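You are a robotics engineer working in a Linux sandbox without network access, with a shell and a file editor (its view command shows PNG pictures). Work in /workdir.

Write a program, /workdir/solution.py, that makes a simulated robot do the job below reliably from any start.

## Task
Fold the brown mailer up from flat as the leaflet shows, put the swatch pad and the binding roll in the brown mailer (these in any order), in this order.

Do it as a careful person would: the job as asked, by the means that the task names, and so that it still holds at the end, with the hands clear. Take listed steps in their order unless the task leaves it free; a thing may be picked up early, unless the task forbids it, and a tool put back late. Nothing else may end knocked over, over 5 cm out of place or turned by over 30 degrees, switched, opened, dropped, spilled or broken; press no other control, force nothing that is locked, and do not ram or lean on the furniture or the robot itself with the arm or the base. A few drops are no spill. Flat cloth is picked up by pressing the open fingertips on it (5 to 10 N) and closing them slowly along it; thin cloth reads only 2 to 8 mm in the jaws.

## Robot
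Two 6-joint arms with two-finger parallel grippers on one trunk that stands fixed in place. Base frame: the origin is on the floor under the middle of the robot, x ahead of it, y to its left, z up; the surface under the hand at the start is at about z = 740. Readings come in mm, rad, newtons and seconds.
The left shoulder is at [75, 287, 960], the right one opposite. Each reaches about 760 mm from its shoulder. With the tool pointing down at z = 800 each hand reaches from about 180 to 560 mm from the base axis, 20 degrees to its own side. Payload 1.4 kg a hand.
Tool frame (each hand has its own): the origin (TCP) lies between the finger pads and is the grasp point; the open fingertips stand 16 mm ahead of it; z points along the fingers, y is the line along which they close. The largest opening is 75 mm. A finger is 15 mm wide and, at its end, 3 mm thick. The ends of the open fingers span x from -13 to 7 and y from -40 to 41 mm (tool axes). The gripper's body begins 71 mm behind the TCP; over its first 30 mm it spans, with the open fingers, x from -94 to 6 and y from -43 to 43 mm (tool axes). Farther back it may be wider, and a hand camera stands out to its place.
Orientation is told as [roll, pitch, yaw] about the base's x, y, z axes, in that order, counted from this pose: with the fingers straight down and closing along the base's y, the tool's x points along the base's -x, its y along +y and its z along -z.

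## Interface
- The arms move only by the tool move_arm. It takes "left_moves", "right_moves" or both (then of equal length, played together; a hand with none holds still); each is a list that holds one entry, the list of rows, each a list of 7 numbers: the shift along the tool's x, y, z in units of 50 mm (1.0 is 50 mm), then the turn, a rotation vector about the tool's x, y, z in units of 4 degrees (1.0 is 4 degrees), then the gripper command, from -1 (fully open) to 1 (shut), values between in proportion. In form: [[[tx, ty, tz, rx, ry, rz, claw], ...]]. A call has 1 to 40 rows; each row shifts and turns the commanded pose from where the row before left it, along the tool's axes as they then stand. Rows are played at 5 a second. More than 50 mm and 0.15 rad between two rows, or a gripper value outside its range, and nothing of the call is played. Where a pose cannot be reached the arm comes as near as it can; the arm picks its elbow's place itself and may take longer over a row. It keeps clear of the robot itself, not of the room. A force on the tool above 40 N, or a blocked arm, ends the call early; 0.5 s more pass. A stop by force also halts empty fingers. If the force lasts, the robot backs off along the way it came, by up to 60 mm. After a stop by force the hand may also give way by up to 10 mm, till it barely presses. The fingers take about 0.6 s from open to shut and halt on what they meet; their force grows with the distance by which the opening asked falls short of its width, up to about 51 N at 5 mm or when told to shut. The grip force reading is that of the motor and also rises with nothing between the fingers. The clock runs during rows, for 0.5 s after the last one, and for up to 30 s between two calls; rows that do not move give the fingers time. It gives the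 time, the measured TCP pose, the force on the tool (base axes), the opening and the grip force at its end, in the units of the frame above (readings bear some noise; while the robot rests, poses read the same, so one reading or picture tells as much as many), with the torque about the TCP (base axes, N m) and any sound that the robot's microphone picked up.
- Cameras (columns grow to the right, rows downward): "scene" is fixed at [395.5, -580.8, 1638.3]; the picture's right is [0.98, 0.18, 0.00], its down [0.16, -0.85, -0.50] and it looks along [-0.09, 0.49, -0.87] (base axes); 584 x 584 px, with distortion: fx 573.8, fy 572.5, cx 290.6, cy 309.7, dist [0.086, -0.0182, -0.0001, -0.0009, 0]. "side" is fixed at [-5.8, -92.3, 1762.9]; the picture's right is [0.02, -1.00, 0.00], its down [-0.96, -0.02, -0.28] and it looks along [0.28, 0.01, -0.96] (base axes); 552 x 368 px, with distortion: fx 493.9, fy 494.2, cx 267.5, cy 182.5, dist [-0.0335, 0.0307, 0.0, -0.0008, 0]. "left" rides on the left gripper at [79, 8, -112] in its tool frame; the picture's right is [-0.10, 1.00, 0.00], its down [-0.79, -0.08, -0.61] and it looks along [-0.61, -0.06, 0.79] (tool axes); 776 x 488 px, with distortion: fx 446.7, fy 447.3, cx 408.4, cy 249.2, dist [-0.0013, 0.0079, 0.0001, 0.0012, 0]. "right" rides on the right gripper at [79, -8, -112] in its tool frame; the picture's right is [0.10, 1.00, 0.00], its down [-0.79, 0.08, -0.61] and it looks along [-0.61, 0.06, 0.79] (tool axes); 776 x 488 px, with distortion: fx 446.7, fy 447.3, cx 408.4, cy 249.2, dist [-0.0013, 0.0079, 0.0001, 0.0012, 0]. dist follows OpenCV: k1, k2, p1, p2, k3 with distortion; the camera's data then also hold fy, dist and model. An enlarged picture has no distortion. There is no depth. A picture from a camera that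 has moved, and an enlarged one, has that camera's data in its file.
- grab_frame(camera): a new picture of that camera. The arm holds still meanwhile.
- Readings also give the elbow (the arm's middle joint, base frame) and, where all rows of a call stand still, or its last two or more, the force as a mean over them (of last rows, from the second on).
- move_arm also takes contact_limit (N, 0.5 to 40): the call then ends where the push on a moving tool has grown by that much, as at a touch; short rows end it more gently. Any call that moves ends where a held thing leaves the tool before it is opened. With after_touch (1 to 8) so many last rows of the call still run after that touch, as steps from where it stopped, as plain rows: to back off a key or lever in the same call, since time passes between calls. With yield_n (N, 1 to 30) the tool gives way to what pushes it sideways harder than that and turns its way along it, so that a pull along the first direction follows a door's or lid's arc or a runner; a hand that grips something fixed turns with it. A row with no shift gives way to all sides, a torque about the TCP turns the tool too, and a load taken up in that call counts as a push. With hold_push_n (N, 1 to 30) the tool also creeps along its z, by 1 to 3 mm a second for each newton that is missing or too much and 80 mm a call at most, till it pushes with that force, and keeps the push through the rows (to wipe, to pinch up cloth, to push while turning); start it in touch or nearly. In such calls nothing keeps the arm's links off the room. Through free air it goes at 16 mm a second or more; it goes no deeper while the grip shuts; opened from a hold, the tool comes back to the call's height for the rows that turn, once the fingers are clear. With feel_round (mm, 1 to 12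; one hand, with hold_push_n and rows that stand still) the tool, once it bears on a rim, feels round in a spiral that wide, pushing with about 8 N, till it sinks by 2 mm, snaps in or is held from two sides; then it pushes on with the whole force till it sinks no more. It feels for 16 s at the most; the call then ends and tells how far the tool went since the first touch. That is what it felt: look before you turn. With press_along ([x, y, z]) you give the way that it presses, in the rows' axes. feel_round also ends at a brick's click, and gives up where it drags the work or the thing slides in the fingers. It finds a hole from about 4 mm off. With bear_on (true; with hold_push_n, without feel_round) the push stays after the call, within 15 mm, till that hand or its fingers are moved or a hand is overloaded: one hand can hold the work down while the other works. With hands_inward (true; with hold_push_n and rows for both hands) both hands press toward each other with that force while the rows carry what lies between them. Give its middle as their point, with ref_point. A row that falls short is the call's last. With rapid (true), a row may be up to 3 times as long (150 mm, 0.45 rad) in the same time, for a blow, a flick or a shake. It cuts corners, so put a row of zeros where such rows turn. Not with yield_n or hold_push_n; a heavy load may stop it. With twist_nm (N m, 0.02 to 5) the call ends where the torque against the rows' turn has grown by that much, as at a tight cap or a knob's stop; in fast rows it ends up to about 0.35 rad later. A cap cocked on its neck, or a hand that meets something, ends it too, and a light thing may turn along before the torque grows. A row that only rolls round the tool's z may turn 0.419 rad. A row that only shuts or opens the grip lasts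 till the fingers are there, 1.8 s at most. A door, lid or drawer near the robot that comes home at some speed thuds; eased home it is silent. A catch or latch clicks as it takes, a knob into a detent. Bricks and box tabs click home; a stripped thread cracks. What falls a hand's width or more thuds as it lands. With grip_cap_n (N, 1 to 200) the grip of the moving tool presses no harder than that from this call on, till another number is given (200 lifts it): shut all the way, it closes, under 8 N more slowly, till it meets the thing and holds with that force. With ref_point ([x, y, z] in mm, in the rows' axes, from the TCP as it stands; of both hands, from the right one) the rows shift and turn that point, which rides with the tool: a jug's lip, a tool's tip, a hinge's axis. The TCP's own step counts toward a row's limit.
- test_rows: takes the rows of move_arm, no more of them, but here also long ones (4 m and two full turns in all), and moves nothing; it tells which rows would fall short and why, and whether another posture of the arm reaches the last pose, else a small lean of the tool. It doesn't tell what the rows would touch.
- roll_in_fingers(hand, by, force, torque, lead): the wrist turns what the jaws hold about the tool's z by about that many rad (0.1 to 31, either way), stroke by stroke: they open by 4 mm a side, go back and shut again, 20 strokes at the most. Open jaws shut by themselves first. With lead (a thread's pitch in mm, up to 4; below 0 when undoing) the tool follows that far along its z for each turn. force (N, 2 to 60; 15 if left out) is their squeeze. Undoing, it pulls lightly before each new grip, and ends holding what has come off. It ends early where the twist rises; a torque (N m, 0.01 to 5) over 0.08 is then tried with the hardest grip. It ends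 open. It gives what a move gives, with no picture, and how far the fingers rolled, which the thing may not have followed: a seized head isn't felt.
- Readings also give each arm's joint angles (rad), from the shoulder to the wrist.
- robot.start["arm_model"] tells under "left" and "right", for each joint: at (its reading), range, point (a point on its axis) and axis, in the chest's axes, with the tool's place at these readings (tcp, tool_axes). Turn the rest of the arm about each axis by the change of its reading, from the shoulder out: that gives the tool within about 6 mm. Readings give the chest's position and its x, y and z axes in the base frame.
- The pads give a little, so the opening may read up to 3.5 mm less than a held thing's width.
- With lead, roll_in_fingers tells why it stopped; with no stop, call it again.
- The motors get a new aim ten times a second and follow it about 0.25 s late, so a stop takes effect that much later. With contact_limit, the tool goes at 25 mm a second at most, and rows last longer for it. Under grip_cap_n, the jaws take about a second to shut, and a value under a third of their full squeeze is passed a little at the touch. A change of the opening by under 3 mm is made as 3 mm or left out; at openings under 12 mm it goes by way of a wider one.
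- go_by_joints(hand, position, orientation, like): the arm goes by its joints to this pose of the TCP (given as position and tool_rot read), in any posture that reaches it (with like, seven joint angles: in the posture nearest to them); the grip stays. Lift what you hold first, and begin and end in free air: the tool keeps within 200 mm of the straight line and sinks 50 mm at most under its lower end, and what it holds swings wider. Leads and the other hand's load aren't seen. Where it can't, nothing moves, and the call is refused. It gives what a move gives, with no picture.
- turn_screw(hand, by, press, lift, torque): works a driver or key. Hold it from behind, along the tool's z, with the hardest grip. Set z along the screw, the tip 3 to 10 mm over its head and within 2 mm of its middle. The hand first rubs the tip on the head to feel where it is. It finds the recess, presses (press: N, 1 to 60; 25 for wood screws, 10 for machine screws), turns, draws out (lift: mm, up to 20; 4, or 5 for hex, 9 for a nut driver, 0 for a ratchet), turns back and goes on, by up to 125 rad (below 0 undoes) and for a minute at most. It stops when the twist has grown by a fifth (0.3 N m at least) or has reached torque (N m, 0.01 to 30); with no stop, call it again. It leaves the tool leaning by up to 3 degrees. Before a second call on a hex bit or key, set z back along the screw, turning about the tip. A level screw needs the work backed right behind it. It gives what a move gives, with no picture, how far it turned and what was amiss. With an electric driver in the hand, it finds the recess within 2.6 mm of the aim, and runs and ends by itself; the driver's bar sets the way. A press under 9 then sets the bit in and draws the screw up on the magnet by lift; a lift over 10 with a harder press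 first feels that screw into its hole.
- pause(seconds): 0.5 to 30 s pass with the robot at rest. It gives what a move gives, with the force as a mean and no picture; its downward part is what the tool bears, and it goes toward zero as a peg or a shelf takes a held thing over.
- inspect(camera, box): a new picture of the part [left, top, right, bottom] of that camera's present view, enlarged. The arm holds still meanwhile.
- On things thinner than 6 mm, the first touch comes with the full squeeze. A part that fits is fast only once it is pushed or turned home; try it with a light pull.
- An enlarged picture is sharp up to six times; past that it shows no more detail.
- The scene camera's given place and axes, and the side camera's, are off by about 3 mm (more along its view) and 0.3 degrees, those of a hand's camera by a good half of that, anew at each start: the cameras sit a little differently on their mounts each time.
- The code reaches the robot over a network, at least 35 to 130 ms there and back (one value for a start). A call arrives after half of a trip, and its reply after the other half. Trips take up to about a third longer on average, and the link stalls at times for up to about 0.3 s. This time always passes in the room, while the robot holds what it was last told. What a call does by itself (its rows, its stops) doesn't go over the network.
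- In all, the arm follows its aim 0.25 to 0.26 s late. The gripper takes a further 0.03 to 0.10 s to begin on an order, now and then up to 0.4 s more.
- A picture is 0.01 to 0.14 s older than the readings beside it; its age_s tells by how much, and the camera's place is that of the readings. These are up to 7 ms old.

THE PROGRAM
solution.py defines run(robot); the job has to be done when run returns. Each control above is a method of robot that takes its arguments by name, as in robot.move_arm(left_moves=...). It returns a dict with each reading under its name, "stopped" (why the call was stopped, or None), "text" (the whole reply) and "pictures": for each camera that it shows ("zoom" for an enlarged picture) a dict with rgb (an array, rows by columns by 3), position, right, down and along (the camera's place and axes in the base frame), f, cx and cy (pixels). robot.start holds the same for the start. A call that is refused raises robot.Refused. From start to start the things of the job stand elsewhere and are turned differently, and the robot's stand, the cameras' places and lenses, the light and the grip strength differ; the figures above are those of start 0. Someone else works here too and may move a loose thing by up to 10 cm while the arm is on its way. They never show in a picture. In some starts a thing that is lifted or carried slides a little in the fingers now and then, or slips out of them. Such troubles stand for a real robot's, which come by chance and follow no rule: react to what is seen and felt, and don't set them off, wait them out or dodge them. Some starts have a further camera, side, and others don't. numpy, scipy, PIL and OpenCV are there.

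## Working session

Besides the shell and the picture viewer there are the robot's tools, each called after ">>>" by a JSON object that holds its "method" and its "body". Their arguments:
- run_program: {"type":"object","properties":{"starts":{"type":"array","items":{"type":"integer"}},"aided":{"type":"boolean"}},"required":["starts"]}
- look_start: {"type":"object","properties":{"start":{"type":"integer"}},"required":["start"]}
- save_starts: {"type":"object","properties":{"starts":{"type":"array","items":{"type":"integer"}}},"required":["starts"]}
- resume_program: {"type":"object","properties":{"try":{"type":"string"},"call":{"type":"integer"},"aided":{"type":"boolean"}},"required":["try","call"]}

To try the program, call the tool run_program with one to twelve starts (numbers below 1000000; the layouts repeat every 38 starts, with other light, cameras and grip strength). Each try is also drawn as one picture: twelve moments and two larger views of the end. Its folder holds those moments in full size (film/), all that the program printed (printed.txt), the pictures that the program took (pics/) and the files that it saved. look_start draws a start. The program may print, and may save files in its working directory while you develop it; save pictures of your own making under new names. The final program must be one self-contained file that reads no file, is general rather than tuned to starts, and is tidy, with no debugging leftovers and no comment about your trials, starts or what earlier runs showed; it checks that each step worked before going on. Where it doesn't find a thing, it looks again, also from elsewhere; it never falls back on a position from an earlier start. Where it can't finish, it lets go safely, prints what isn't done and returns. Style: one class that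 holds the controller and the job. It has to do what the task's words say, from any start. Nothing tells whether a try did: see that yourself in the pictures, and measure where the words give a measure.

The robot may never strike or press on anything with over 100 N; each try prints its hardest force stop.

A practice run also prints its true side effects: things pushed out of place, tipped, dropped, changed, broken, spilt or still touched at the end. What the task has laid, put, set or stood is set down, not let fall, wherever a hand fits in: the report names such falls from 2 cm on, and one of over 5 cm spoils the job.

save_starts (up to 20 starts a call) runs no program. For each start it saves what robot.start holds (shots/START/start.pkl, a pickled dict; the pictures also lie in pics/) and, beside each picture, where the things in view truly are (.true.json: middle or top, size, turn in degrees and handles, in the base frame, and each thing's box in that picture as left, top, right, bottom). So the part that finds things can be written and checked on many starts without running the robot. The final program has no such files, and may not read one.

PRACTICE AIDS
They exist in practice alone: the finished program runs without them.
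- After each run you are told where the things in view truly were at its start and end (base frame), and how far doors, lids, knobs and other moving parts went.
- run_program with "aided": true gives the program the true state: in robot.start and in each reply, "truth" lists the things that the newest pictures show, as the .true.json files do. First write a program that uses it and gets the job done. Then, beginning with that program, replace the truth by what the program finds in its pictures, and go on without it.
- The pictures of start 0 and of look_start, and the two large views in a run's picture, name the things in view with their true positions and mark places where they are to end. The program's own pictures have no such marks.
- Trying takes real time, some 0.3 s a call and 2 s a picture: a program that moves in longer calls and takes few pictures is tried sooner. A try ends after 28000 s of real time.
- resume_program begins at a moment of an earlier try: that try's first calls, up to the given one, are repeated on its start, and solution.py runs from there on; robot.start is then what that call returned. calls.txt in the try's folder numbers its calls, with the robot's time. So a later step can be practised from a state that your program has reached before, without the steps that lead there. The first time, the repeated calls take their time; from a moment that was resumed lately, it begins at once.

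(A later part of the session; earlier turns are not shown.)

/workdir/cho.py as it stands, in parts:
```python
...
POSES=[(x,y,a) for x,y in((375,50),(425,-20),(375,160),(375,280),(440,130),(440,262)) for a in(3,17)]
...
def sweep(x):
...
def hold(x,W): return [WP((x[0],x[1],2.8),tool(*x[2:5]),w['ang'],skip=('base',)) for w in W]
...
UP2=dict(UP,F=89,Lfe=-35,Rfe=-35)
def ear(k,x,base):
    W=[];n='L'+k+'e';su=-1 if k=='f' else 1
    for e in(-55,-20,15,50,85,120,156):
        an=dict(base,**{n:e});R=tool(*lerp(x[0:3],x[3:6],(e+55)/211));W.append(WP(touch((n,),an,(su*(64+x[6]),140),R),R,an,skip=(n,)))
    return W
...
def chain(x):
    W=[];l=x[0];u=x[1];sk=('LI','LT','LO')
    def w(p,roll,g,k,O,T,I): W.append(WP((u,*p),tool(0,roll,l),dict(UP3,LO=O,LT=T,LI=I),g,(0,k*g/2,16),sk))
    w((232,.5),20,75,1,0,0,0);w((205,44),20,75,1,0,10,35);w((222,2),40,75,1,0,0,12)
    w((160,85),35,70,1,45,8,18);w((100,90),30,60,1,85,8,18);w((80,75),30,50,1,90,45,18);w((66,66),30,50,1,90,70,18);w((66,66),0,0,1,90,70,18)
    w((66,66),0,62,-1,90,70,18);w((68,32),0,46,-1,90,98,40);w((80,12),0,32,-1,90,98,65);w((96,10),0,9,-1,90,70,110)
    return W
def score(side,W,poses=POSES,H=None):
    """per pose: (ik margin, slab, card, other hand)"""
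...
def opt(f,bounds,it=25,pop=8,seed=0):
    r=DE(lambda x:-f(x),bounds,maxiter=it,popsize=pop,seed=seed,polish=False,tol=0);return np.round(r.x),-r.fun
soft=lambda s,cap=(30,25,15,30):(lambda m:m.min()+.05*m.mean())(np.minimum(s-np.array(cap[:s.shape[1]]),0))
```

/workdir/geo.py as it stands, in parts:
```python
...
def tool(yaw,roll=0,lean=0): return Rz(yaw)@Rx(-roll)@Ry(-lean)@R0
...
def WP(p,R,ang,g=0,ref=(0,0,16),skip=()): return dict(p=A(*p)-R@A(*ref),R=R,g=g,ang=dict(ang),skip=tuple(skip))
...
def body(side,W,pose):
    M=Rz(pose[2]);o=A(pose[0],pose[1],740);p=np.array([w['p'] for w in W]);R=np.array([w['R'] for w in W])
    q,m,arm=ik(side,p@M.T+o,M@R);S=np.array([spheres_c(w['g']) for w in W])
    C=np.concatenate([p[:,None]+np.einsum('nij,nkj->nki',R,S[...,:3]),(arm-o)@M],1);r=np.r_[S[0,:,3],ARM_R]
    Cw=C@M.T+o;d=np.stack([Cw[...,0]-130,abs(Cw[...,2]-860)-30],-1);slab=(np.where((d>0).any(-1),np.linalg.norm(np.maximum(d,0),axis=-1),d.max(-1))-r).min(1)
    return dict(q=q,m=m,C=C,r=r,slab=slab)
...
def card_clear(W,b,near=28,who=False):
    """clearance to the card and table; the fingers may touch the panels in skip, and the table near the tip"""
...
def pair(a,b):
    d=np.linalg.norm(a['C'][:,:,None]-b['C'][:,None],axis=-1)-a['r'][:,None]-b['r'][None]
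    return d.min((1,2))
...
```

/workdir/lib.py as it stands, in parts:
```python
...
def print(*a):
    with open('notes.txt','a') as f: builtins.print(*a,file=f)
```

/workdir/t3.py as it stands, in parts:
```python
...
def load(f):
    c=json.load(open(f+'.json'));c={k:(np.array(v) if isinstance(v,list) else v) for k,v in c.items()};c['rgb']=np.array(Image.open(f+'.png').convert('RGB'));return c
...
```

```bash
cd /workdir; cat lib.py; cat vis.py; cat cal.py; cat dev.py; cat e.py; cat sh.py
```

```text
import numpy as np, cv2, pickle
from scipy.spatial.transform import Rotation as Rot
np.set_printoptions(precision=1,suppress=True,linewidth=200)
R0=np.diag([-1.,1.,-1.])
def rpy2R(r): return Rot.from_euler('xyz',r).as_matrix()@R0
def R2rpy(R): return Rot.from_matrix(R@R0).as_euler('xyz')
def rv(v): return Rot.from_rotvec(v).as_matrix()
def Rx(d): return rv([np.radians(d),0,0])
def Ry(d): return rv([0,np.radians(d),0])
def Rz(d): return rv([0,0,np.radians(d)])
def logR(R): return Rot.from_matrix(R).as_rotvec()
A=lambda *a: np.array(a,float)
class Kin:
    def __init__(s,m,chest=(0,0,960.)):
        idx=[0,1,3,4,5,6]
        s.at=np.array(m['at'])[idx]; s.rng=np.array(m['range'])[idx]
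        s.pt=np.array(m['point'])[idx]+chest; s.ax=np.array(m['axis'])[idx]
        s.ax/=np.linalg.norm(s.ax,axis=1)[:,None]
        s.tcp=np.array(m['tcp'])+chest
        u,_,vt=np.linalg.svd(np.array(m['tool_axes']).T); s.R=u@vt
        s.K=[np.array([[0,-a[2],a[1]],[a[2],0,-a[0]],[-a[1],a[0],0]]) for a in s.ax]
        s.K2=[k@k for k in s.K]
    def fk(s,q,full=False):
        R=np.eye(3);t=np.zeros(3);P=[];W=[]
        for i in range(6):
            P.append(R@s.pt[i]+t);W.append(R@s.ax[i])
            d=q[i]-s.at[i]
            r=np.eye(3)+np.sin(d)*s.K[i]+(1-np.cos(d))*s.K2[i]
            t=t+R@(s.pt[i]-r@s.pt[i]);R=R@r
        p=R@s.tcp+t;Rt=R@s.R
        if full: return p,Rt,np.array(P),np.array(W)
        return p,Rt
    def jac(s,q):
        p,R,P,W=s.fk(q,True)
        return p,R,np.vstack([np.cross(W,p-P).T,W.T])
    def ik(s,p,R,q=None,it=40):
        q=(s.at if q is None else q).copy()
        for _ in range(it):
            pp,RR,J=s.jac(q)
            e=np.r_[p-pp,200*cv2.Rodrigues(R@RR.T)[0].ravel()];J[3:]*=200
            if np.linalg.norm(e)<0.05:break
            d=np.linalg.solve(J.T@J+30*np.eye(6),J.T@e)
            q=np.clip(q+d*min(1,0.5/np.abs(d).max()),s.rng[:,0],s.rng[:,1])
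        return q,np.linalg.norm(e)
    def margin(s,q): return np.minimum(q-s.rng[:,0],s.rng[:,1]-q).min()
SH={'brown mailer tuck flap':'tk','brown mailer front wall':'F','brown mailer back wall':'B','brown mailer lid':'lid'}
for sd in ['left','right']:
    for n,k in [('outer wall','O'),('wall top','T'),('inner wall','I'),('front ear','fe'),('back ear','be'),('lid wing','w')]:
        SH[f'brown mailer {sd} {n}']=sd[0].upper()+k
class Bot:
    def __init__(s,robot):
        s.r=robot;s.last=robot.start
        s.p={h:np.array(s.last[h+'_position'],float) for h in ('left','right')}
        s.R={h:rpy2R(s.last[h+'_tool_rot']) for h in ('left','right')}
        s.g={h:s.last[h+'_grip_width'] for h in ('left','right')}
        s.T={};s.log=[];s.upd(s.last)
    def upd(s,r):
        for t in r.get('truth',[]) or []: s.T[t['name']]=t
        if 'left_position' in r: s.last=r
        return r
    def pos(s,h): return np.array(s.last[h+'_position'])
    def rot(s,h): return rpy2R(s.last[h+'_tool_rot'])
    def q(s,h): return np.array(s.last[h+'_joint angles'])[[0,1,3,4,5,6]]
    def F(s,h): return np.array(s.last[h+'_wrist_force'])
    def frame(s):
        t=s.T['brown mailer'];return np.array([t['centre'][0],t['centre'][1],740.]),Rz(t['yaw']+90)
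    def angles(s,r=None):
        r=r or s.last
        o=[]
        for t in r.get('truth',[]):
            if t['name']=='brown mailer': o.insert(0,f"M{t['centre']} y{t['yaw']} t{t['tilt']}".replace('.0',''))
            elif 'now' in t: o.append(SH.get(t['name'],t['name'])+'=%g'%(0 if abs(t['now'])<.35 else round(t['now'],1)))
        return ' '.join(o)
    def path(s,way,v=20,w=0.12):
        """way: list of dict hand->(p,R,g) ; returns list of dict of poses per row"""
        cur={h:(s.p[h],s.R[h],s.g[h]) for h in ('left','right')};out=[]
        for wp in way:
            n=wp.get('n',1);tg={}
            for h in ('left','right'):
                t=wp.get(h) or (None,None,None)
                tg[h]=tuple(cur[h][i] if t[i] is None else t[i] for i in range(3))
                n=max(n,int(np.ceil(np.linalg.norm(tg[h][0]-cur[h][0])/wp.get('v',v)-1e-6)),int(np.ceil(np.linalg.norm(logR(cur[h][1].T@tg[h][1]))/w-1e-6)))
            for k in range(1,n+1):
                f=k/n
                out.append({h:(cur[h][0]+(tg[h][0]-cur[h][0])*f,cur[h][1]@rv(logR(cur[h][1].T@tg[h][1])*f),cur[h][2]+(tg[h][2]-cur[h][2])*f) for h in cur})
            cur=tg
        return out
    def go(s,way,v=20,w=0.12,**kw):
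        if isinstance(way,dict): way=[way]
        hands=[h for h in ('left','right') if any(h in x for x in way)]
        rows=s.path(way,v,w)
        for i in range(0,len(rows),40):
            a={}
            for h in hands:
                L=[]
                for x in rows[i:i+40]:
                    p,R,g=x[h]
                    L.append([float(c) for c in np.r_[s.R[h].T@(p-s.p[h])/50,np.degrees(logR(s.R[h].T@R))/4,np.clip(1-2*g/75,-1,1)]])
                    s.p[h],s.R[h],s.g[h]=p,R,g
                a[h+'_moves']=[L]
            r=s.upd(s.r.move_arm(**a,**kw))
            if r['stopped']:
                print('STOPPED',r['stopped'])
                for h in hands: s.p[h],s.R[h]=s.pos(h),s.rot(h)
                break
            sh=[k for k in r if 'out of reach' in k]
            if sh:
                print('SHORT',sh[0][:5],r[sh[0]]);r['stopped']='short'
                for h in hands: s.p[h],s.R[h]=s.pos(h),s.rot(h)
                break
        return r
    def rep(s,tag,hands=('left','right')):
        o=f"[{s.last['clock']:.0f}] {tag}: "
        for h in hands: o+=f"{h[0]} p{s.pos(h)} e{s.pos(h)-s.p[h]} r{np.degrees(logR(s.rot(h)@s.R[h].T))} F{s.F(h)} g{s.last[h+'_grip_width']} | "
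        print(o+s.angles())
    def pic(s,cam,box=None):
        r=s.r.grab_frame(camera=cam) if box is None else s.r.inspect(camera=cam,box=[int(b) for b in box])
        s.upd(r)
        p=r['pictures'][cam if box is None else 'zoom']
        s.log.append(dict(cam=cam,pic=p,last={k:v for k,v in s.last.items() if k not in('pictures','text')},truth=r.get('truth')))
        return p
    def zoom(s,cam,pt,size=300):
        c=s.r.start['pictures'].get(cam) or s.cams[cam]
        u=proj(c,np.array([pt]))[0];d=(pt-c['position'])@c['along'];hw=size/2*c['f']/d
        H,W=c['rgb'].shape[:2];hh=hw*H/W
        u=np.clip(u,[hw,hh],[W-hw,H-hh])
        return s.pic(cam,[u[0]-hw,u[1]-hh,u[0]+hw,u[1]+hh])
    def save(s): pickle.dump(s.log,open('log.pkl','wb'))
def camR(c): return np.array([c['right'],c['down'],c['along']])
def proj(c,P):
    X=(np.asarray(P,float)-c['position'])@camR(c).T
    x,y=X[...,0]/X[...,2],X[...,1]/X[...,2]
    if 'dist' in c:
        k1,k2,p1,p2,k3=c['dist'];r2=x*x+y*y;f=1+k1*r2+k2*r2**2+k3*r2**3
        x,y=x*f+2*p1*x*y+p2*(r2+2*x*x),y*f+p1*(r2+2*y*y)+2*p2*x*y
    return np.stack([c['f']*x+c['cx'],c.get('fy',c['f'])*y+c['cy']],-1)
import builtins
def print(*a):
    with open('notes.txt','a') as f: builtins.print(*a,file=f)
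TH=2.8
def half_outline():
    notch=[(-122+11*np.cos(a),11*np.sin(a)) for a in np.linspace(0,np.pi/2,5)]
    return notch+[(-122,101.4),(-120,101.4),(-117.7,135),(-104,161),(-70,161),(-67,157),(-67,101.4),(-65.4,101.4),(-65.4,162.7),(-62,162.7),
      (-58.7,225),(-47,225),(-45.5,228),(-23.5,228),(-22,225),(22,225),(23.5,228),(45.5,228),(47,225),(58.7,225),(62,162.7),(65.4,162.7),(65.4,101.4),(67,101.4),(67,157),(70,161),(104,161),(117.7,135),
      (120,101.4),(123.3,101.4),(123.3,93),(126,93),(129,104),(138,117),(155,129.5),(178,142),(223,142),(240,93),(247,93),(247,88),(278,88),(288,85),(295.5,77),(299,65),(299,0)]
def samples(poly,step=5,closed=False):
    poly=np.array(poly,float);P=[];N=[];I=[]
    for i,(a,b) in enumerate(zip(poly[:-1],poly[1:])):
        L=np.linalg.norm(b-a)
        if L<8: continue
        t=(b-a)/L;n=int(max(1,(L-4)//step))
        for f in (np.arange(n)+.5)/n: P.append(a+t*(2+f*(L-4)));N.append((-t[1],t[0]));I.append(i)
    return np.array(P),np.array(N),np.array(I)
def template():
    P,N,I=samples(half_outline())
    keep=~((np.abs(np.abs(P[:,0])-66.2)<1.5)&(P[:,1]>100))&(P[:,1]>12)|(P[:,0]>290)|(P[:,1]>200)
    P,N,I=P[keep],N[keep],I[keep]
    m=A(1,-1);P=np.vstack([P,P*m]);N=np.vstack([N,N*m]);I=np.r_[I,I]
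    return np.c_[P,np.full(len(P),TH)],np.c_[N,np.zeros(len(P))],I
def cardness(rgb):
    f=cv2.GaussianBlur(rgb.astype(np.float32),(0,0),0.8);r,g,b=f[...,0],f[...,1],f[...,2]
    return ((r-b>0.13*r)&(r>90)&(g>0.68*r)&(g<0.93*r)).astype(np.float32)
def samp(im,uv): 
    uv=uv.astype(np.float32)
    return cv2.remap(im,uv[...,0],uv[...,1],cv2.INTER_LINEAR,borderMode=cv2.BORDER_REPLICATE)
def setcam(c,Rc,t):
    c=dict(c);c['position']=t;c['right'],c['down'],c['along']=Rc;return c
def fit_cam(c,P,N,dbg=None):
    H,W=c['rgb'].shape[:2];card=cardness(c['rgb']);red=cv2.GaussianBlur(c['rgb'][...,0].astype(np.float32),(0,0),0.7)
    mx=c['rgb'].max(2).astype(int);mn=c['rgb'].min(2).astype(int)
    dark=cv2.morphologyEx(((np.abs(c["rgb"][...,2].astype(int)-c["rgb"][...,0])<0.12*mx+4)&(mx<110)).astype('uint8'),cv2.MORPH_OPEN,np.ones((7,7)));dark=cv2.dilate(dark,np.ones((9,9))).astype(np.float32)
    Rc,t=camR(c),c['position'].copy()
    sc=cv2.GaussianBlur((card-0.5)*(1-dark),(0,0),4);sc=np.pad(sc,1)
    best=-1e9
    for step in (1.5,0.5):
        R1=Rc
        g=np.arange(-5,6)*step if step>1 else np.arange(-3,4)*step
        for a in g[::1]:
            for b_ in g:
                for r in g[::2] if step>1 else g:
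                    Rr=Rx(a)@Ry(b_)@Rz(r)@R1;cc=setcam(c,Rr,t)
                    v=samp(sc,proj(cc,np.stack([P[::2]-5*N[::2],P[::2]+5*N[::2]]))+1);s=v[0].sum()-v[1].sum()
                    if s>best:best,Rc=s,Rr
    for rng in (25,18,12,8,5,3,3):
        cc=setcam(c,Rc,t);uv=proj(cc,P);T=np.cross(N,[0,0,1]);tt=proj(cc,P+T)-uv;n=tt[:,::-1]*[1,-1];n/=np.linalg.norm(n,axis=1)[:,None]
        n*=np.sign(((proj(cc,P+N)-uv)*n).sum(1))[:,None]
        k=np.arange(-rng-3,rng+3.1,.5);S=uv[:,None]+n[:,None]*k[None,:,None]
        r=samp(red,S);cd=samp(card,S);g=(r[:,4:-8]-r[:,8:-4])*cd[:,:-12];kk=k[6:-6]
        j=np.argmax(g,1);ii=np.arange(len(P));j=np.clip(j,1,g.shape[1]-2)
        a,b_,c_=g[ii,j-1],g[ii,j],g[ii,j+1];off=kk[j]+0.5*np.clip((a-c_)/(2*(a-2*b_+c_)-1e-6),-1,1)
        e=uv+n*off[:,None];ok=(b_>18)&(samp(dark,e[None])[0]<.5)&(e>3).all(1)&(e<[W-4,H-4]).all(1)&((P-t)@Rc[2]>50)
        for it in range(3):
            f=lambda x:((proj(setcam(c,rv(x[:3]/300)@Rc,t+x[3:]),P[ok])-e[ok])*n[ok]).sum(1)
            r0=f(np.zeros(6));J=np.array([f(x*.1)-r0 for x in np.eye(6)]).T/.1
            w=1/(1+(r0/(rng/5))**2);Hs=(J.T*w)@J+np.eye(6)*0.02*rng/3;x=-np.linalg.solve(Hs,(J.T*w)@r0)
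            Rc,t=rv(x[:3]/300)@Rc,t+x[3:]
    cc=setcam(c,Rc,t)
    return cc,e,n,ok,r0,Hs
KJ=A(300,330,400,17,15,9)
from scipy.optimize import least_squares
SIG=np.r_[[2.5]*6,[1e-3,.05,.1,.5,.5,.1],[.2]*3,[1.5,1.5,2],[.4]*3,[10,6,5],[1e-3,1e-3,1e-3,.3,.2,.2]]
class Model:
    def __init__(s,m,x=None):
        s.K=Kin(m);s.x=np.zeros(30) if x is None else np.array(x);s.q=s.K.at.copy()
    def prep(s,q):
        p,R,PP,W=s.K.fk(q,True);tau=np.zeros(6)
        for x,m,k in [(PP[2],1.0,2),(PP[3],0.8,3),(PP[4],0.4,4),(p+R@A(-44,0,-120),1.0,6)]:
            d=x-PP[:k];tau[:k]+=-9.81e-3*m*(W[:k,0]*d[:,1]-W[:k,1]*d[:,0])
        return q,tau,p,R
    def true(s,pre,p,R,x=None):
        x=s.x if x is None else x;q,tau,p0,Rn=pre
        p1,R1=s.K.fk(q+(x[:6]+x[6:12]*tau+x[24:30]*np.tanh(tau/.05))/57.3)
        Rb=cv2.Rodrigues(x[18:21]/57.3)[0];o=s.K.pt[0]
        return Rb@(p+p1-p0-o)+o+x[21:24],Rb@R1@Rn.T@R
    def cmd(s,p,R,q=None):
        pc,Rc=p,R;q=s.q if q is None else q
        for _ in range(3):
            q,e=s.K.ik(pc,Rc,q);pt,Rt=s.true(s.prep(q),pc,Rc);pc=pc+p-pt;Rc=R@Rt.T@Rc
        return pc,Rc,q,e
class CBot(Bot):
    """poses given are true ones, in the mailer frame when f=True"""
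    def __init__(s,robot,cal,models=None):
        super().__init__(robot);models=models or robot.start['arm_model']
        s.M={h:Model(models[h],cal[h]) for h in cal};s.t={h:s.true(h) for h in cal};s.cams={}
        for h in cal:s.M[h].q=s.q(h)
        s.f={h:np.zeros(3) for h in cal}
    def true(s,h): m=s.M[h];return m.true(m.prep(s.q(h)),s.pos(h),s.rot(h))
    def cam(s,h,c):
        p,R=s.pos(h),s.rot(h);pt,Rt=s.true(h);x=s.M[h].x
        return setcam(c,rv(x[12:15]/57.3)@camR(c)@R@Rt.T,pt+Rt@(R.T@(c['position']-p)+x[15:18]))
    def setframe(s,o,M): s.o,s.Mf=o,M
    def mv(s,way,v=20,w=0.12,**kw):
        """waypoint: hand->(point,R,g[,ref]) in the mailer frame; point is where tool point ref goes"""
        if isinstance(way,dict): way=[way]
        out=[]
        for wp in way:
            tg={};n=wp.get('n',1)
            for h in ('left','right'):
                if h in wp:
                    p,R,g=wp[h][:3];ref=A(*wp[h][3]) if len(wp[h])>3 else A(0,0,16)
                    p0,Ra=s.t[h];R=Ra if R is None else s.Mf@R;a=p0+Ra@ref;p=a if p is None else s.o+s.Mf@np.array(p,float)
                    g0=s.g[h] if not out else [x[h][2] for x in [{h:(0,0,s.g[h])}]+out if h in x][-1]
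                    f1=s.Mf@A(*wp[h][4]) if len(wp[h])>4 else np.zeros(3)
                    tg[h]=(a,p,Ra,logR(Ra.T@R),g0,g0 if g is None else g,ref,s.f[h],f1)
                    n=max(n,int(np.linalg.norm(f1-s.f[h])/12)+1)
                    n=max(n,int(np.ceil(np.linalg.norm(p-a)/wp.get('v',v)-1e-6)),int(np.ceil(np.linalg.norm(tg[h][3])/w-1e-6)))
            for k in range(1,n+1):
                row={}
                for h,(a,p,Ra,d,g0,g,ref,f0,f1) in tg.items():
                    R=Ra@rv(d*k/n);pp=a+(p-a)*k/n-R@ref;s.t[h]=pp,R
                    f=s.f[h]=f0+(f1-f0)*k/n
                    pc,Rc,q,e=s.M[h].cmd(pp+0.12*f,R);s.M[h].q=q
                    if e>2: print('UNREACH',h,pp,round(e,1),np.round(q,2))
                    if f.any():
                        K=s.M[h].K;pa,Rb,J=K.jac(q);J[:3]/=1000
                        q2=q+J.T@np.r_[f,np.cross(R@ref,f)/1000]/KJ;pb,R2=K.fk(q2);pc=pc+pb-pa;Rc=R2@Rb.T@Rc
                        if K.margin(q2)<0: print('FFLIMIT',np.round(q2,2))
                    row[h]=(pc,Rc,g0+(g-g0)*k/n)
                out.append(row)
        r=s.go(out,v=49,w=0.149,**kw)
        if r['stopped']:
            for h in s.t:s.t[h]=s.true(h);s.f[h]=np.zeros(3)
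        return r
    def tip(s,h,ref=(0,0,16)):
        p,R=s.true(h);return s.Mf.T@(p+R@A(*ref)-s.o)
    def rp(s,tag,hands=('left','right'),ref=(0,0,16)):
        o=f"[{s.last['clock']:.0f}] {tag}: "
        for h in hands: o+=f"{h[0]}{s.tip(h,ref)} F{s.Mf.T@s.F(h)} g{s.last[h+'_grip_width']:.0f} | "
        a=s.angles().split(' ');print(o+' '.join(x for x in a if not x.endswith(('=0','=-0'))))
    def shot(s,cam,pt=None,size=300,tag=''):
        if pt is None: s.pic(cam)
        else: s.zoom(cam,s.o+s.Mf@A(*pt),size)
        s.log[-1]['tag']=tag
import glob,os
Z=A(0,0,1.)
class Dev(CBot):
    def __init__(s,robot,k,res='*'):
        c=CAL[k];super().__init__(robot,{h:c[h] for h in('left','right')},c['models']);s.states={}
        if robot.start['clock']>0:
            for f in sorted(glob.glob(f'/workdir/runs/{res}_*/state.pkl'))[::-1]:
                d=pickle.load(open(f,'rb'))
                if len(next(iter(d.values())))!=8: continue
                key=min(d,key=lambda t:abs(t-robot.start['clock'])) if d else -9
                if abs(key-robot.start['clock'])<3 and np.linalg.norm(d[key][0]-s.pos('left'))+np.linalg.norm(d[key][1]-s.pos('right'))<6:
                    s.p,s.R,s.g,s.t,s.f,T=d[key][2:];T.update(s.T);s.T=T;s.states={t:x for t,x in d.items() if t<=key};print('resumed',f,key);break
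            else: print('NO STATE')
        s.cams=pickle.load(open(f'/workdir/shots/{k}/start.pkl','rb'))['pictures'];s.fr()
    def fr(s): s.setframe(*s.frame())
    def mv(s,*a,**k):
        r=super().mv(*a,**k);s.states[s.last['clock']]=(s.pos('left'),s.pos('right'),dict(s.p),dict(s.R),dict(s.g),dict(s.t),dict(s.f),dict(s.T));pickle.dump(s.states,open('state.pkl','wb'))
        if r['stopped'] and not k.get('contact_limit'): s.save();raise SystemExit
        return r
    def ang(s,n): return s.T['brown mailer '+n]['now']
    def w(s,h): return s.last[h+'_grip_width']
    def rp(s,tag,hands=('left','right'),ref=(0,0,16)):
        o=f"[{s.last['clock']:.0f}] {tag}: "
        for h in hands: o+=f"{h[0]}{s.tip(h,ref)} F{s.Mf.T@s.F(h)} g{s.w(h):.0f} f{s.last[h+'_finger_force']:.0f} | "
        a=s.angles().split(' ');print(o+' '.join(x for x in a if not x.endswith(('=0','=-0','t0')) and not ('=' in x and abs(float(x.split('=')[1]))<1)))
def ori(y,roll=0,n=None,lean=0):
    """tool down, closing along y; rolled so that n rises; leaned about tool y (positive: body to the camera's side)"""
    y=A(*y);R=np.array([np.cross(y,-Z),y,-Z]).T@Ry(-lean)
    return R if n is None else rv(np.radians(roll)*np.cross(A(*n),Z))@R
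def squeeze(b,h,P,n,sg,rolls,cap=9,N=20,lat=0,lean=0,land=True,tilt=-1.8,span=69):
    n=A(*n);y=sg*n;ref=lambda g=None:(0,-sg*(b.w(h) if g is None else g)/2,16);pt=lambda z:(P[0],P[1],z);O=lambda a:ori(y,a,n,lean)
    def rp(t): b.rp(t+' m%.2f r%.1f'%(b.Mf.T@A(*b.last[h+'_moment'])@np.cross(n,Z),np.degrees(np.arcsin(sg*b.true(h)[1][2,1]))),[h],ref())
    if land:
        b.mv([{h:(pt(70),O(tilt),75,ref(75))},{h:(pt(12),None,75,ref(75))},{h:(pt(2.8),None,75,ref(75)),'v':4},{h:(pt(2.8),None,75,ref(75),-N*Z)}],v=30);rp('down')
    b.mv({h:(pt(2.8),None,span-9,ref(span),-N*Z)},grip_cap_n=cap);rp('shut')
    for a in rolls:
        b.mv({h:(pt(2.8),O(a),span-9,ref(span),-N*Z-n*lat*min(1,max(a,0)/12)),'n':3});rp(f'roll{a}')
        if b.w(h)<span-8: return False
    return True
def transit(b,h,pt,R,g,ref=(0,0,16),up=130):
    """joint-space move to above pt"""
    m=b.M[h];K=m.K;p0,R0_=b.t[h]
    z=b.Mf.T@(p0+R0_@A(0,0,16)-b.o)
    if z[2]<up-10: b.mv({h:((z[0],z[1],up),None,None)},v=30)
    Rw=b.Mf@R;p=b.o+b.Mf@A(pt[0],pt[1],up)-Rw@A(*ref);best=None
    az=np.arctan2(*(p-K.pt[0])[1::-1])
    for q6 in (-1.5,0,1.5):
        q,e=K.ik(p,Rw,A(az,.8,1.4,.9,1.57,q6),80)
        if best is None or e<best[1]-.1: best=q,e
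    q0=m.q.copy();q1=best[0]
    if best[1]>2: print('TRANSIT off',best)
    n=int(np.abs(q1-q0).max()/.2)+1;way=[]
    for k in range(1,n+1):
        pp,RR=K.fk(q0+(q1-q0)*k/n);way.append({h:(b.Mf.T@(pp-b.o),b.Mf.T@RR,g,(0,0,0))})
    b.mv(way,v=45,w=.145)
def lever(b,h,H,n,sg,a,r,steps,cap,N,lat=0,lean=0,bite=9,land=True,th0=0,tilt=-1.8,rep=1):
    """H: hinge point; anchor a inside; steps of (roll, angle or None for stick)"""
    n=A(*n);y=sg*n;P=A(*H,2.8)-a*n;ref=lambda g:(0,-sg*g/2,16);O=lambda x:ori(y,x,n,lean)
    def rp(t): b.rp(t+' r%.0f'%(np.degrees(np.arcsin(sg*b.true(h)[1][2,1]))),[h],ref(b.w(h)))
    if land:
        b.mv([{h:(P+70*Z,O(tilt),75,ref(75))},{h:(P+10*Z,None,75,ref(75))}]*(land<2)+[{h:(P,O(tilt),75,ref(75)),"v":4},{h:(P,None,75,ref(75),-N*Z)}],v=30);rp("down")
    p=r*np.sin(np.radians(th0));g=a+r*np.cos(np.radians(th0))
    b.mv({h:(P,None,g-bite,ref(g),-N*Z)},grip_cap_n=cap);rp('shut')
    for i,(ro,th) in enumerate(steps):
        x=np.radians(ro);d=np.arcsin((p+a*np.sin(x))/r) if th is None else np.radians(th-ro)
        g=a*np.cos(x)+r*np.cos(d)
        b.mv({h:(P,O(ro),max(0,g-bite),ref(g),-N*Z-n*lat*min(1,max(ro,0)/12)),'n':3})
        if i%rep==rep-1 or i==len(steps)-1: rp(f'{ro}/{ro+np.degrees(d):.0f} g{g:.0f}')
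    return P,ref,O

rad=np.radians
def D2(a): return A(np.cos(rad(a)),np.sin(rad(a)))
def ear(b,h,su,sv,th,angles,R,d=42,hg=28,F=2):
    e=A(su*np.cos(rad(th)),0,np.sin(rad(th)));n=A(-su*np.sin(rad(th)),0,np.cos(rad(th)));v=A(0,sv,0);W=[]
    for a in angles:
        c,s_=D2(a);t=c*v+s_*n;m=-s_*v+c*n
        W.append({h:(A(64*su,100*sv,1.4)+hg*e+d*t-5*m,R(a) if callable(R) else R,0,(0,0,14),F*m)})
    return W
def chainpt(th,tau,s,off):
    """(outward, up) of a point on the inner wall's outer face"""
    return A(103.3,1.4)+58*D2(180-th)*[-1,1]+6.7*D2(th+tau/2)+s*D2(th+tau)+off*D2(th+tau-90)
def snd(r): 
    t=[l for l in r['text'].split('\n') if not l.startswith(('left','right','chest','clock'))]
    if t: print('   ',t)
def hz(b,h,pt,size,tag=''):
    c=b.cam(h,b.pic(h));b.log.pop();P=b.o+b.Mf@A(*pt);u=proj(c,P[None])[0];hw=size/2*c['f']/((P-c['position'])@c['along']);H,W=c['rgb'].shape[:2];hh=hw*H/W
    u=np.clip(u,[hw,hh],[W-hw,H-hh]);b.pic(h,[u[0]-hw,u[1]-hh,u[0]+hw,u[1]+hh]);b.log[-1]['tag']=tag
def rollchain(b,h,sv,O,fin=True,u=0,rep=True):
    """O(roll) orientation with tool y along sv*v*sg"""
    sg=np.sign(O(0)[1,1])*sv;ro=lambda g:(0,sg*g/2,16);ri=lambda g:(0,-sg*g/2,16)
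    def st(p,a,g,r,v=8):
        R=O(a);b.mv({h:(A(u,sv*p[0],p[1])-R@A(*r(g)),R,g,(0,0,0)),'v':v})
        if rep: b.rp(f'{p}',[h],r(g))
    for p,a,g in [((125,80),-30,70),((100,97),-30,60),((80,92),-30,55),((68,80),-30,50),((62,68),-30,50)]: st(p,a,g,ro)
    st((62,68),-30,0,ro,4);st((62,68),0,0,ro,4);st((62,68),0,66,ri,4)
    for p,g in [((60,54),60),((62,42),54),((68,32),46),((78,24),34),((89,24),22)]: st(p,0,g,ri,5)
def run(robot):
    b=Dev(robot,30);h='left';b.setframe(A(0,0,740.),np.eye(3))
    try:
        for R in (Ry(-75)@R0,Ry(-75)@Rz(90)@R0):
            b.mv({h:((620,60,260),R,0)},v=40);b.mv({h:(None,None,0),'n':3})
            p,Rt=b.true(h);b.shot('side',p-b.o-Rt[:,2]*120,520);b.log[-1]['pose']=(p,Rt,b.q(h));b.shot('side',p-b.o-Rt[:,2]*40,200);b.log[-1]['pose']=(p,Rt,b.q(h))
    except SystemExit: pass
    b.save()
import sys,glob,pickle
from mont import *
def last(): return sorted(glob.glob('runs/*'),key=lambda s:int(s.split('/')[1].split('_')[0]))[-1]
import os
if __name__=="__main__":
    os.path.exists("v/a.png") and os.remove("v/a.png")
    import argparse
    p=argparse.ArgumentParser();p.add_argument('-r',default=None);p.add_argument('-c',default='');p.add_argument('-i',default=':');p.add_argument('-n',type=int,default=4);p.add_argument('-w',type=int,default=400)
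    a=p.parse_args();d=glob.glob(f'runs/{int(a.r):03d}_*')[0] if a.r else last()
    L=pickle.load(open(d+'/log.pkl','rb'))
    ids=[i for i,x in enumerate(L) if not a.c or x['cam'] in a.c.split(',')]
    if ':' in a.i: ids=ids[slice(*[int(x) if x else None for x in a.i.split(':')])]
    else: ids=[int(x) for x in a.i.split(',')]
    ims=[L[i]['pic']['rgb'] for i in ids]
    ims=[cv2.resize(m,(a.w,int(a.w*m.shape[0]/m.shape[1])),interpolation=cv2.INTER_AREA) for m in ims]
    Image.fromarray(mont(ims,a.n,None,[f"{i} {L[i].get('tag','')}" for i in ids])).save('v/a.png');print(d,ids)
```

View /workdir/start0/pics/000_scene.png

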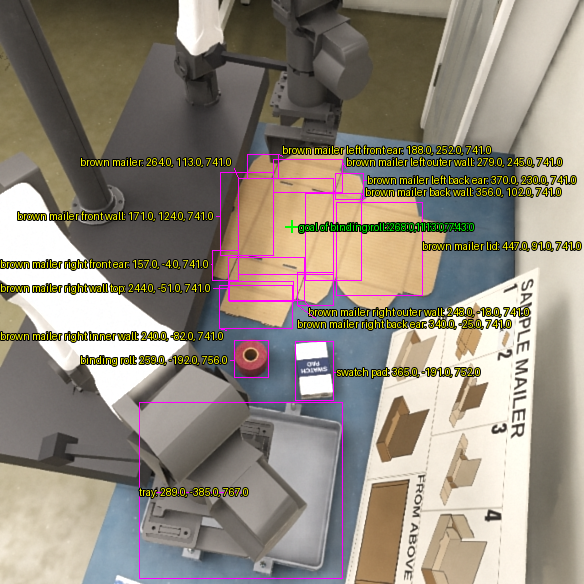

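```bash
cd /workdir; cat > t13.py <<'E'
from cho import *
import time,sys;t=time.time()
W=sweep([40,54,3, 18,51,13, -65,0,17, 176,122]);W=[WP((49,112,2.8),tool(-90,-r),{'B':b},72,(0,-36,16),('LO','B','Lbe','Lw','lid','base')) for r,b in((0,0),(25,38))]+W
L=[body(1,W,P) for P in POSES]
def sc(x,who=False):
    H=hold(x,W);out=[]
    for w in H[-2:]: w['ang']=dict(w['ang'],lid=-12)
    for P,l in zip(POSES,L):
        b=body(-1,H,P);out.append([b['m'].min(),b['slab'].min(),card_clear(H,b).min() if P==POSES[0] else out[0][2],pair(l,b).min()])
    if who: print(card_clear(H,b,who=True))
    return np.array(out)
for uv in eval(sys.argv[1]):
    x,v=opt(lambda x:soft(sc([*uv,*x]),(30,25,8,25)),[(-60,120),(-65,65),(-30,65)],12,6)
    print(uv,x,v,time.time()-t);print(sc([*uv,*x],True).T)
E
(python3 t13.py "[(-40,-60),(-20,-75)]" > o1.txt &) ; python3 t13.py "[(-25,-50),(-30,-85)]" > o2.txt; sleep 3; cut -c1-260 o1.txt o2.txt
```

```text
(-40, -60) [106.  47.   8.] -11.361319979922945 25.38024616241455
(array([14.2, 14.2, 14.2, 14.2, 14.2, 14.2, 14.2, 14.2, 14.2, 14.2, 14.2, 14.2, 14.2, -4.8]), [('F', 18), ('F', 18), ('F', 18), ('F', 18), ('F', 18), ('F', 18), ('F', 18), ('F', 18), ('F', 18), ('F', 18), ('F', 18), ('F', 18), ('F', 18), ('tk', 80)])
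[[117.7  99.9  93.6  89.8 185.1 169.1  69.8 103.9 186.2 142.9  67.4  94.6]
 [ 17.7  31.5  48.4  67.6  24.8  40.1  29.5  46.   74.5  93.1  81.8 101. ]
 [ -2.7  -2.7  -2.7  -2.7  -2.7  -2.7  -2.7  -2.7  -2.7  -2.7  -2.7  -2.7]
 [ 90.5  90.5  90.5  90.5  90.5  90.5  90.5  90.5  90.5  90.5  90.5  90.5]]
(-20, -75) [-17. -43.  49.] -15.090817443677263 46.77182078361511
(array([-1.5, -1.5, -1.5, -1.5, -1.5, -1.5, -1.5, -1.5, -1.5, -1.5, -1.5, -1.5, -5.4, -7.5]), [('table', 76), ('table', 76), ('table', 76), ('table', 76), ('table', 76), ('table', 76), ('table', 76), ('table', 76), ('table', 76), ('table', 76), ('table', 76), 
[[ 54.5  39.7  29.8  47.3 140.1 105.2 123.7 142.9 127.6 112.9 117.7 125.2]
 [ 16.4  46.4  50.6  86.4  28.8  58.7  37.1  68.1  81.5 114.   91.5 114.6]
 [ -7.5  -7.5  -7.5  -7.5  -7.5  -7.5  -7.5  -7.5  -7.5  -7.5  -7.5  -7.5]
 [110.4 110.4 110.4 110.4 110.4 110.4 110.4 110.4 110.4 110.4 110.4 110.4]]
(-25, -50) [93. 52.  8.] -11.681944039387151 25.728170156478882
(array([14.7, 14.7, 14.7, 14.7, 14.7, 14.7, 14.7, 14.7, 14.7, 14.7, 14.7, 14.7, 14.7, -7.3]), [('F', 71), ('F', 71), ('F', 71), ('F', 71), ('F', 71), ('F', 71), ('F', 71), ('F', 71), ('F', 71), ('F', 71), ('F', 71), ('F', 71), ('F', 71), ('tk', 80)])
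[[153.2 124.6 121.2 100.3 142.4 180.8  25.4  67.8 148.1 178.   26.2  62.6]
 [ 16.5  22.2  49.3  57.1  23.4  30.5  27.9  36.1  75.5  84.3  72.4  85.5]
 [ -4.5  -4.5  -4.5  -4.5  -4.5  -4.5  -4.5  -4.5  -4.5  -4.5  -4.5  -4.5]
 [ 63.9  63.9  63.9  63.9  63.9  63.9  63.9  63.9  63.9  63.9  63.9  63.9]]
(-30, -85) [ -5. -62.  19.] -11.171962848157527 47.4998574256897
(array([-3.1, -3.1, -3.1, -3.1, -3.1, -3.1, -3.1, -3.1, -3.1, -3.1, -3.1, -3.1, -3.1, -3.1]), [('RI', 68), ('RI', 68), ('RI', 68), ('RI', 68), ('RI', 68), ('RI', 68), ('RI', 68), ('RI', 68), ('RI', 68), ('RI', 68), ('RI', 68), ('RI', 68), ('RI', 68), ('RI', 68
[[ 67.4 117.3 124.8  93.6  79.7 146.8 128.8 126.9 118.9 136.6 135.1  89.8]
 [ 73.3 117.5 120.6 166.1  73.3 117.5  73.3 117.5 135.1 180.8 135.1 169.3]
 [ -3.1  -3.1  -3.1  -3.1  -3.1  -3.1  -3.1  -3.1  -3.1  -3.1  -3.1  -3.1]
 [125.1 125.1 125.1 125.1 125.1 125.1 125.1 125.1 125.1 125.1 125.1 125.1]]
```

```bash
cd /workdir; cat > t14.py <<'E'
from cho import *
import time,sys;t=time.time()
def rep(n,f,x,v):
    W=f(x);print(n,x,round(v,1),int(time.time()-t));print(score(1,W).T.round().astype(int));c,w=card_clear(W,body(1,W,POSES[0]),who=True);print(c,[a[0] for a in w],flush=True)
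for n in sys.argv[1:]:
    if n=='front': f=front;B=[(10,25),(-10,40),(15,60),(-10,40),(20,70)]
    if n=='ef': f=lambda x:ear('f',x,UP2);B=[(-100,100),(-20,50),(-30,40)]*2+[(20,35)]
    if n=='eb': f=lambda x:ear('b',x,dict(UP2,Lfe=92));B=[(-100,100),(0,62),(-30,50),(-100,100),(-20,50),(-30,50),(20,35)]
    if n=='chain': f=chain;B=[(10,45),(-25,15)]
    x,v=opt(lambda x:soft(score(1,f(x))),B,14,5);rep(n,f,x,v)
E
(python3 t14.py front eb > o1.txt &) ; python3 t14.py ef chain > o2.txt; sleep 20; cut -c1-260 o1.txt o2.txt
```

```text
front [20. -9. 21. 17. 20.] -1.6 31
[[147 119  62  33 110 157  31  71 163 135  83 123]
 [ 35  33  85  83  39  33  40  33 105  98  98  98]
 [ 13  13  13  13  13  13  13  13  13  13  13  13]]
[20.7 49.7 12.8 32.7 36.7 39.5 40.8 25.8] ['table', 'F', 'table', 'F', 'F', 'F', 'base', 'base']
eb [-17.  57.  39.  17.  -1.  45.  34.] -14.2 51
[[ 80  43 130 104  63  36  75  57 108  91  49  98]
 [ 83  62 132 112  83  62  83  62 147 126 147 127]
 [  2   2   2   2   2   2   2   2   2   2   2   2]]
[ 1.5 12.  25.5 17.1 19.8 18.1  5.6] ['Lbe', 'Lw', 'Lw', 'Lw', 'Lfe', 'Lfe', 'lid']
ef [-73.   8.  17. -65. -17.  -4.  24.] 0.0 25
[[122 110  84  67 103  78  80  96 159 134 110 140]
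 [ 79  30 129  80  79  30  79  30 144  95 144  95]
 [ 16  16  16  16  16  16  16  16  16  16  16  16]]
[25.1 16.  17.  19.4 28.2 23.  16.4] ['F', 'F', 'F', 'F', 'LO', 'lid', 'F']
chain [ 14. -14.] -9.5 38
[[135  65 106  93 148 106 100 133 161 146  77 154]
 [ 76  17 126  67  76  17  76  17 141  82 141  82]
 [  6   6   6   6   6   6   6   6   6   6   6   6]]
[20.5 12.7 21.3 38.8  9.3  8.3  8.1  8.4  8.4  7.8  7.6  5.7] ['table', 'Lw', 'table', 'Lw', 'tk', 'Lw', 'Lw', 'lid', 'Lw', 'lid', 'lid', 'Lfe']
```

```bash
cd /workdir; cat > t15.py <<'E'
from cho import *
import time,sys;t=time.time()
MP=[(x,-y,-a) for x,y,a in POSES]
def rep(n,f,x,v):
    W=f(x);print(n,x,round(v,1),int(time.time()-t));print(score(1,W,MP).T.round().astype(int));c,w=card_clear(W,body(1,W,MP[0]),who=True);print(c,[a[0] for a in w],flush=True)
UPL=dict(UP2,Rfe=92,Rbe=92)
for n in sys.argv[1:]:
    if n=='ef': f=lambda x:ear('f',x,UPL);B=[(-100,100),(-30,50),(-30,50)]*2+[(20,35)]
    if n=='eb': f=lambda x:ear('b',x,dict(UPL,Lfe=92));B=[(-100,100),(0,62),(-30,60),(-100,100),(-30,50),(-30,60),(20,35)]
    if n=='chain': f=chain;B=[(10,50),(-25,15)]
    x,v=opt(lambda x:soft(score(1,f(x),MP)),B,20,6);rep(n,f,x,v)
E
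(python3 t15.py eb > o1.txt &) ; python3 t15.py ef chain > o2.txt; sleep 5; cut -c1-260 o1.txt o2.txt; python3 -c "
from cho import *
print(POSES)
L=pickle.load(open('layouts.pkl','rb'))
print(type(L), L[0] if not isinstance(L,dict) else list(L.items())[0])"
```

```text
eb [ 27.  60.  51. -32.   8.  48.  33.] -24.2 15
[[ 53  67  55  78 113 117  67  50 124  97  43  21]
 [102 144 147 180 102 142 102 124 163 177 131 121]
 [ -9  -9  -9  -9  -9  -9  -9  -9  -9  -9  -9  -9]]
[-9.1 -9.4 18.1 31.9 21.4 14.  -7.3] ['Lw', 'Lfe', 'F', 'table', 'Lfe', 'Lw', 'Lw']
ef [-73.   7.  33. -10.  10.  32.  35.] -0.0 16
[[117 161 141 158 152 150  47  51 137 122  32  31]
 [ 52  85 102 135  52  85  52  85 117 150 117 150]
 [ 15  15  15  15  15  15  15  15  15  15  15  15]]
[33.8 33.3 36.1 36.6 28.8 20.5 15.1] ['F', 'F', 'F', 'LO', 'F', 'F', 'F']
chain [ 47. -21.] -17.8 21
[[ 38  96  75 121  75 119  17  48 102 148  13  38]
 [ 42  65  92 115  42  65  42  65 106 130 107 130]
 [ -3  -3  -3  -3  -3  -3  -3  -3  -3  -3  -3  -3]]
[17.9 38.2 19.3 30.3 34.3 27.3 28.9 32.5 32.5  9.6 -3.  -2.7] ['table', 'Lfe', 'table', 'LI', 'Lfe', 'Lfe', 'F', 'F', 'F', 'F', 'F', 'F']
[(375, 50, 3), (375, 50, 17), (425, -20, 3), (425, -20, 17), (375, 160, 3), (375, 160, 17), (375, 280, 3), (375, 280, 17), (440, 130, 3), (440, 130, 17), (440, 262, 3), (440, 262, 17)]
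<class 'dict'> (0, {'M': [np.float64(264.0), np.float64(113.0), -7.0], 'pad': [365.0, -191.0, 107.0], 'roll': [259.0, -192.0, -101.0], 'tray': [289.0, -385.0, -90.0]})
```

```bash
cd /workdir; python3 -c "
from geo import *
L=pickle.load(open('layouts.pkl','rb'))
for k,l in sorted(L.items(),key=lambda t:t[1]['M'][1]):
    M=l['M'];print(k,[int(x) for x in M],'edge',int(l['tray'][0]-189),'tray_y',int(l['tray'][1]),'pad',[int(x) for x in l['pad']],'roll',[int(x) for x in l['roll'][:2]])
"
```

```text
31 [422, -22, 20] edge 200 tray_y -435 pad [375, -246, -159] roll [254, -223]
30 [376, 54, 16] edge 200 tray_y -435 pad [343, -251, 157] roll [516, -200]Traceback (most recent call last):
  File "<string>", line 5, in <module>
    M=l['M'];print(k,[int(x) for x in M],'edge',int(l['tray'][0]-189),'tray_y',int(l['tray'][1]),'pad',[int(x) for x in l['pad']],'roll',[int(x) for x in l['roll'][:2]])
                                                    ~~~~~~~~~^^^
TypeError: 'NoneType' object is not subscriptable
```

```bash
cd /workdir; python3 -c "
from geo import *
L=pickle.load(open('layouts.pkl','rb'))
f=lambda a:[int(x) for x in a] if a is not None else None
for k,l in sorted(L.items(),key=lambda t:t[1]['M'][1]):
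    print(k,f(l['M']),'tray',f(l['tray'][:2]) if l['tray'] else None,'pad',f(l['pad']),'roll',f(l['roll'] and l['roll'][:2]))
" | tr -d ' '
```

```text
31[422,-22,20]tray[389,-435]pad[375,-246,-159]roll[254,-223]
30[376,54,16]tray[389,-435]pad[343,-251,157]roll[516,-200]
13[398,75,-13]trayNonepad[533,-195,109]roll[318,-220]
29[265,85,-13]trayNonepad[379,-179,152]roll[239,-208]
19[344,91,23]tray[389,-385]pad[493,-185,88]roll[295,-209]
18[275,106,-2]trayNonepad[390,-148,-125]roll[200,-192]
0[264,113,-7]tray[289,-385]pad[365,-191,107]roll[259,-192]
25[410,125,12]trayNonepad[557,-105,164]roll[386,-208]
6[307,126,6]tray[389,-335]pad[514,-92,66]roll[327,-151]
9[453,128,35]tray[389,-385]pad[482,-185,-57]roll[350,-105]
10[393,134,-6]trayNonepad[577,-110,-12]roll[474,-136]
23[436,136,-20]tray[389,-385]pad[355,-170,-24]roll[480,-109]
36[214,140,11]tray[289,-385]pad[375,-80,-64]roll[256,-136]
5[385,141,4]trayNonepad[573,-130,-44]roll[434,-136]
3[420,154,12]tray[439,-335]pad[478,-136,47]roll[319,-153]
4[436,159,5]tray[389,-335]pad[369,-126,169]roll[261,-79]
8[382,163,-20]trayNonepad[409,-99,-134]roll[238,-174]
35[397,164,-20]tray[389,-335]pad[499,-118,-173]roll[378,-111]
37[415,170,19]tray[339,-335]pad[465,-104,13]roll[300,-123]
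16[325,179,-7]tray[389,-285]pad[448,-40,0]roll[338,-111]
22[412,184,6]tray[489,-335]pad[564,-143,28]roll[433,-139]
28[342,189,25]tray[289,-335]pad[400,-65,21]roll[240,-64]
1[464,191,23]tray[489,-335]pad[602,-92,32]roll[468,-134]
2[390,191,-22]tray[389,-385]pad[408,-158,127]roll[303,-205]
15[401,201,-27]tray[389,-335]pad[448,-61,120]roll[345,-84]
12[407,208,-9]tray[389,-285]pad[334,-90,-18]roll[503,-10]
34[424,209,36]tray[439,-335]pad[333,-49,-80]roll[424,-36]
32[431,223,8]tray[439,-285]pad[384,-93,-40]roll[534,-68]
14[280,227,10]trayNonepad[390,-61,25]roll[257,-72]
33[336,229,26]tray[389,-285]pad[467,-79,-155]roll[314,-44]
17[307,242,-8]tray[389,-285]pad[428,17,171]roll[340,-98]
7[434,243,45]tray[389,-235]pad[412,-35,-41]roll[292,-22]
24[385,244,-18]tray[439,-285]pad[462,-73,-173]roll[313,-58]
26[389,250,-12]tray[339,-285]pad[423,-47,-12]roll[305,-24]
20[426,260,20]tray[489,-235]pad[574,-34,54]roll[428,-23]
11[285,270,-3]tray[339,-235]pad[414,10,32]roll[278,-19]
27[285,271,21]trayNonepad[368,-37,-30]roll[224,48]
21[375,282,25]tray[439,-235]pad[553,-21,-98]roll[444,-37]
```

```bash
cd /workdir; cat > t16.py <<'E'
from cho import *
import time,sys
for x,y in((375,-10),(375,100),(375,200),(440,200),(375,245),(400,245),(440,260),(375,280),(390,282)):
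    s=f'{x},{y}: '
    for yaw in(-10,0,10,20,30):
        o=[]
        for P in((x,-y,-yaw),(x,y,yaw)):
            for l in range(12,56,4):
                sc=score(1,chain([l,-15+(l-14)*.5]),[P])[0]
                if sc[0]>15: break
            o.append(f'{l}/{sc[1]:.0f}/{sc[2]:.0f}')
        s+=f' |{yaw}: R{o[0]} L{o[1]}'
    print(s)
E
python3 t16.py
```

```text
375,-10:  |-10: R12/47/6 L12/110/6 |0: R12/92/6 L12/92/6 |10: R12/110/6 L12/47/6 |20: R12/126/6 L12/7/6 |30: R12/146/6 L52/-31/-5
375,100:  |-10: R12/47/6 L12/110/6 |0: R12/92/6 L12/92/6 |10: R12/110/6 L12/47/6 |20: R12/126/6 L12/7/6 |30: R12/146/6 L12/-26/6
375,200:  |-10: R20/37/6 L12/110/6 |0: R20/80/6 L12/92/6 |10: R20/95/6 L12/47/6 |20: R20/113/6 L12/7/6 |30: R20/133/6 L12/-26/6
440,200:  |-10: R40/94/2 L12/173/6 |0: R32/133/6 L12/157/6 |10: R32/147/6 L12/112/6 |20: R32/165/6 L12/72/6 |30: R32/165/6 L12/39/6
375,245:  |-10: R52/23/-5 L12/110/6 |0: R36/65/4 L12/92/6 |10: R32/82/6 L12/47/6 |20: R32/100/6 L12/7/6 |30: R32/121/6 L12/-26/6
400,245:  |-10: R52/41/-5 L12/134/6 |0: R44/87/0 L12/117/6 |10: R36/104/4 L12/72/6 |20: R36/122/4 L12/32/6 |30: R36/144/4 L12/-1/6
440,260:  |-10: R52/67/-5 L16/166/6 |0: R52/112/-5 L12/157/6 |10: R48/134/-1 L12/112/6 |20: R44/137/0 L12/72/6 |30: R44/142/0 L12/39/6
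375,280:  |-10: R52/26/-5 L12/110/6 |0: R52/58/-5 L12/92/6 |10: R44/76/0 L12/47/6 |20: R40/95/2 L12/7/6 |30: R40/117/2 L12/-26/6
390,282:  |-10: R52/37/-5 L12/124/6 |0: R52/71/-5 L12/107/6 |10: R48/89/-1 L12/62/6 |20: R44/109/0 L12/22/6 |30: R44/131/0 L12/-11/6
```

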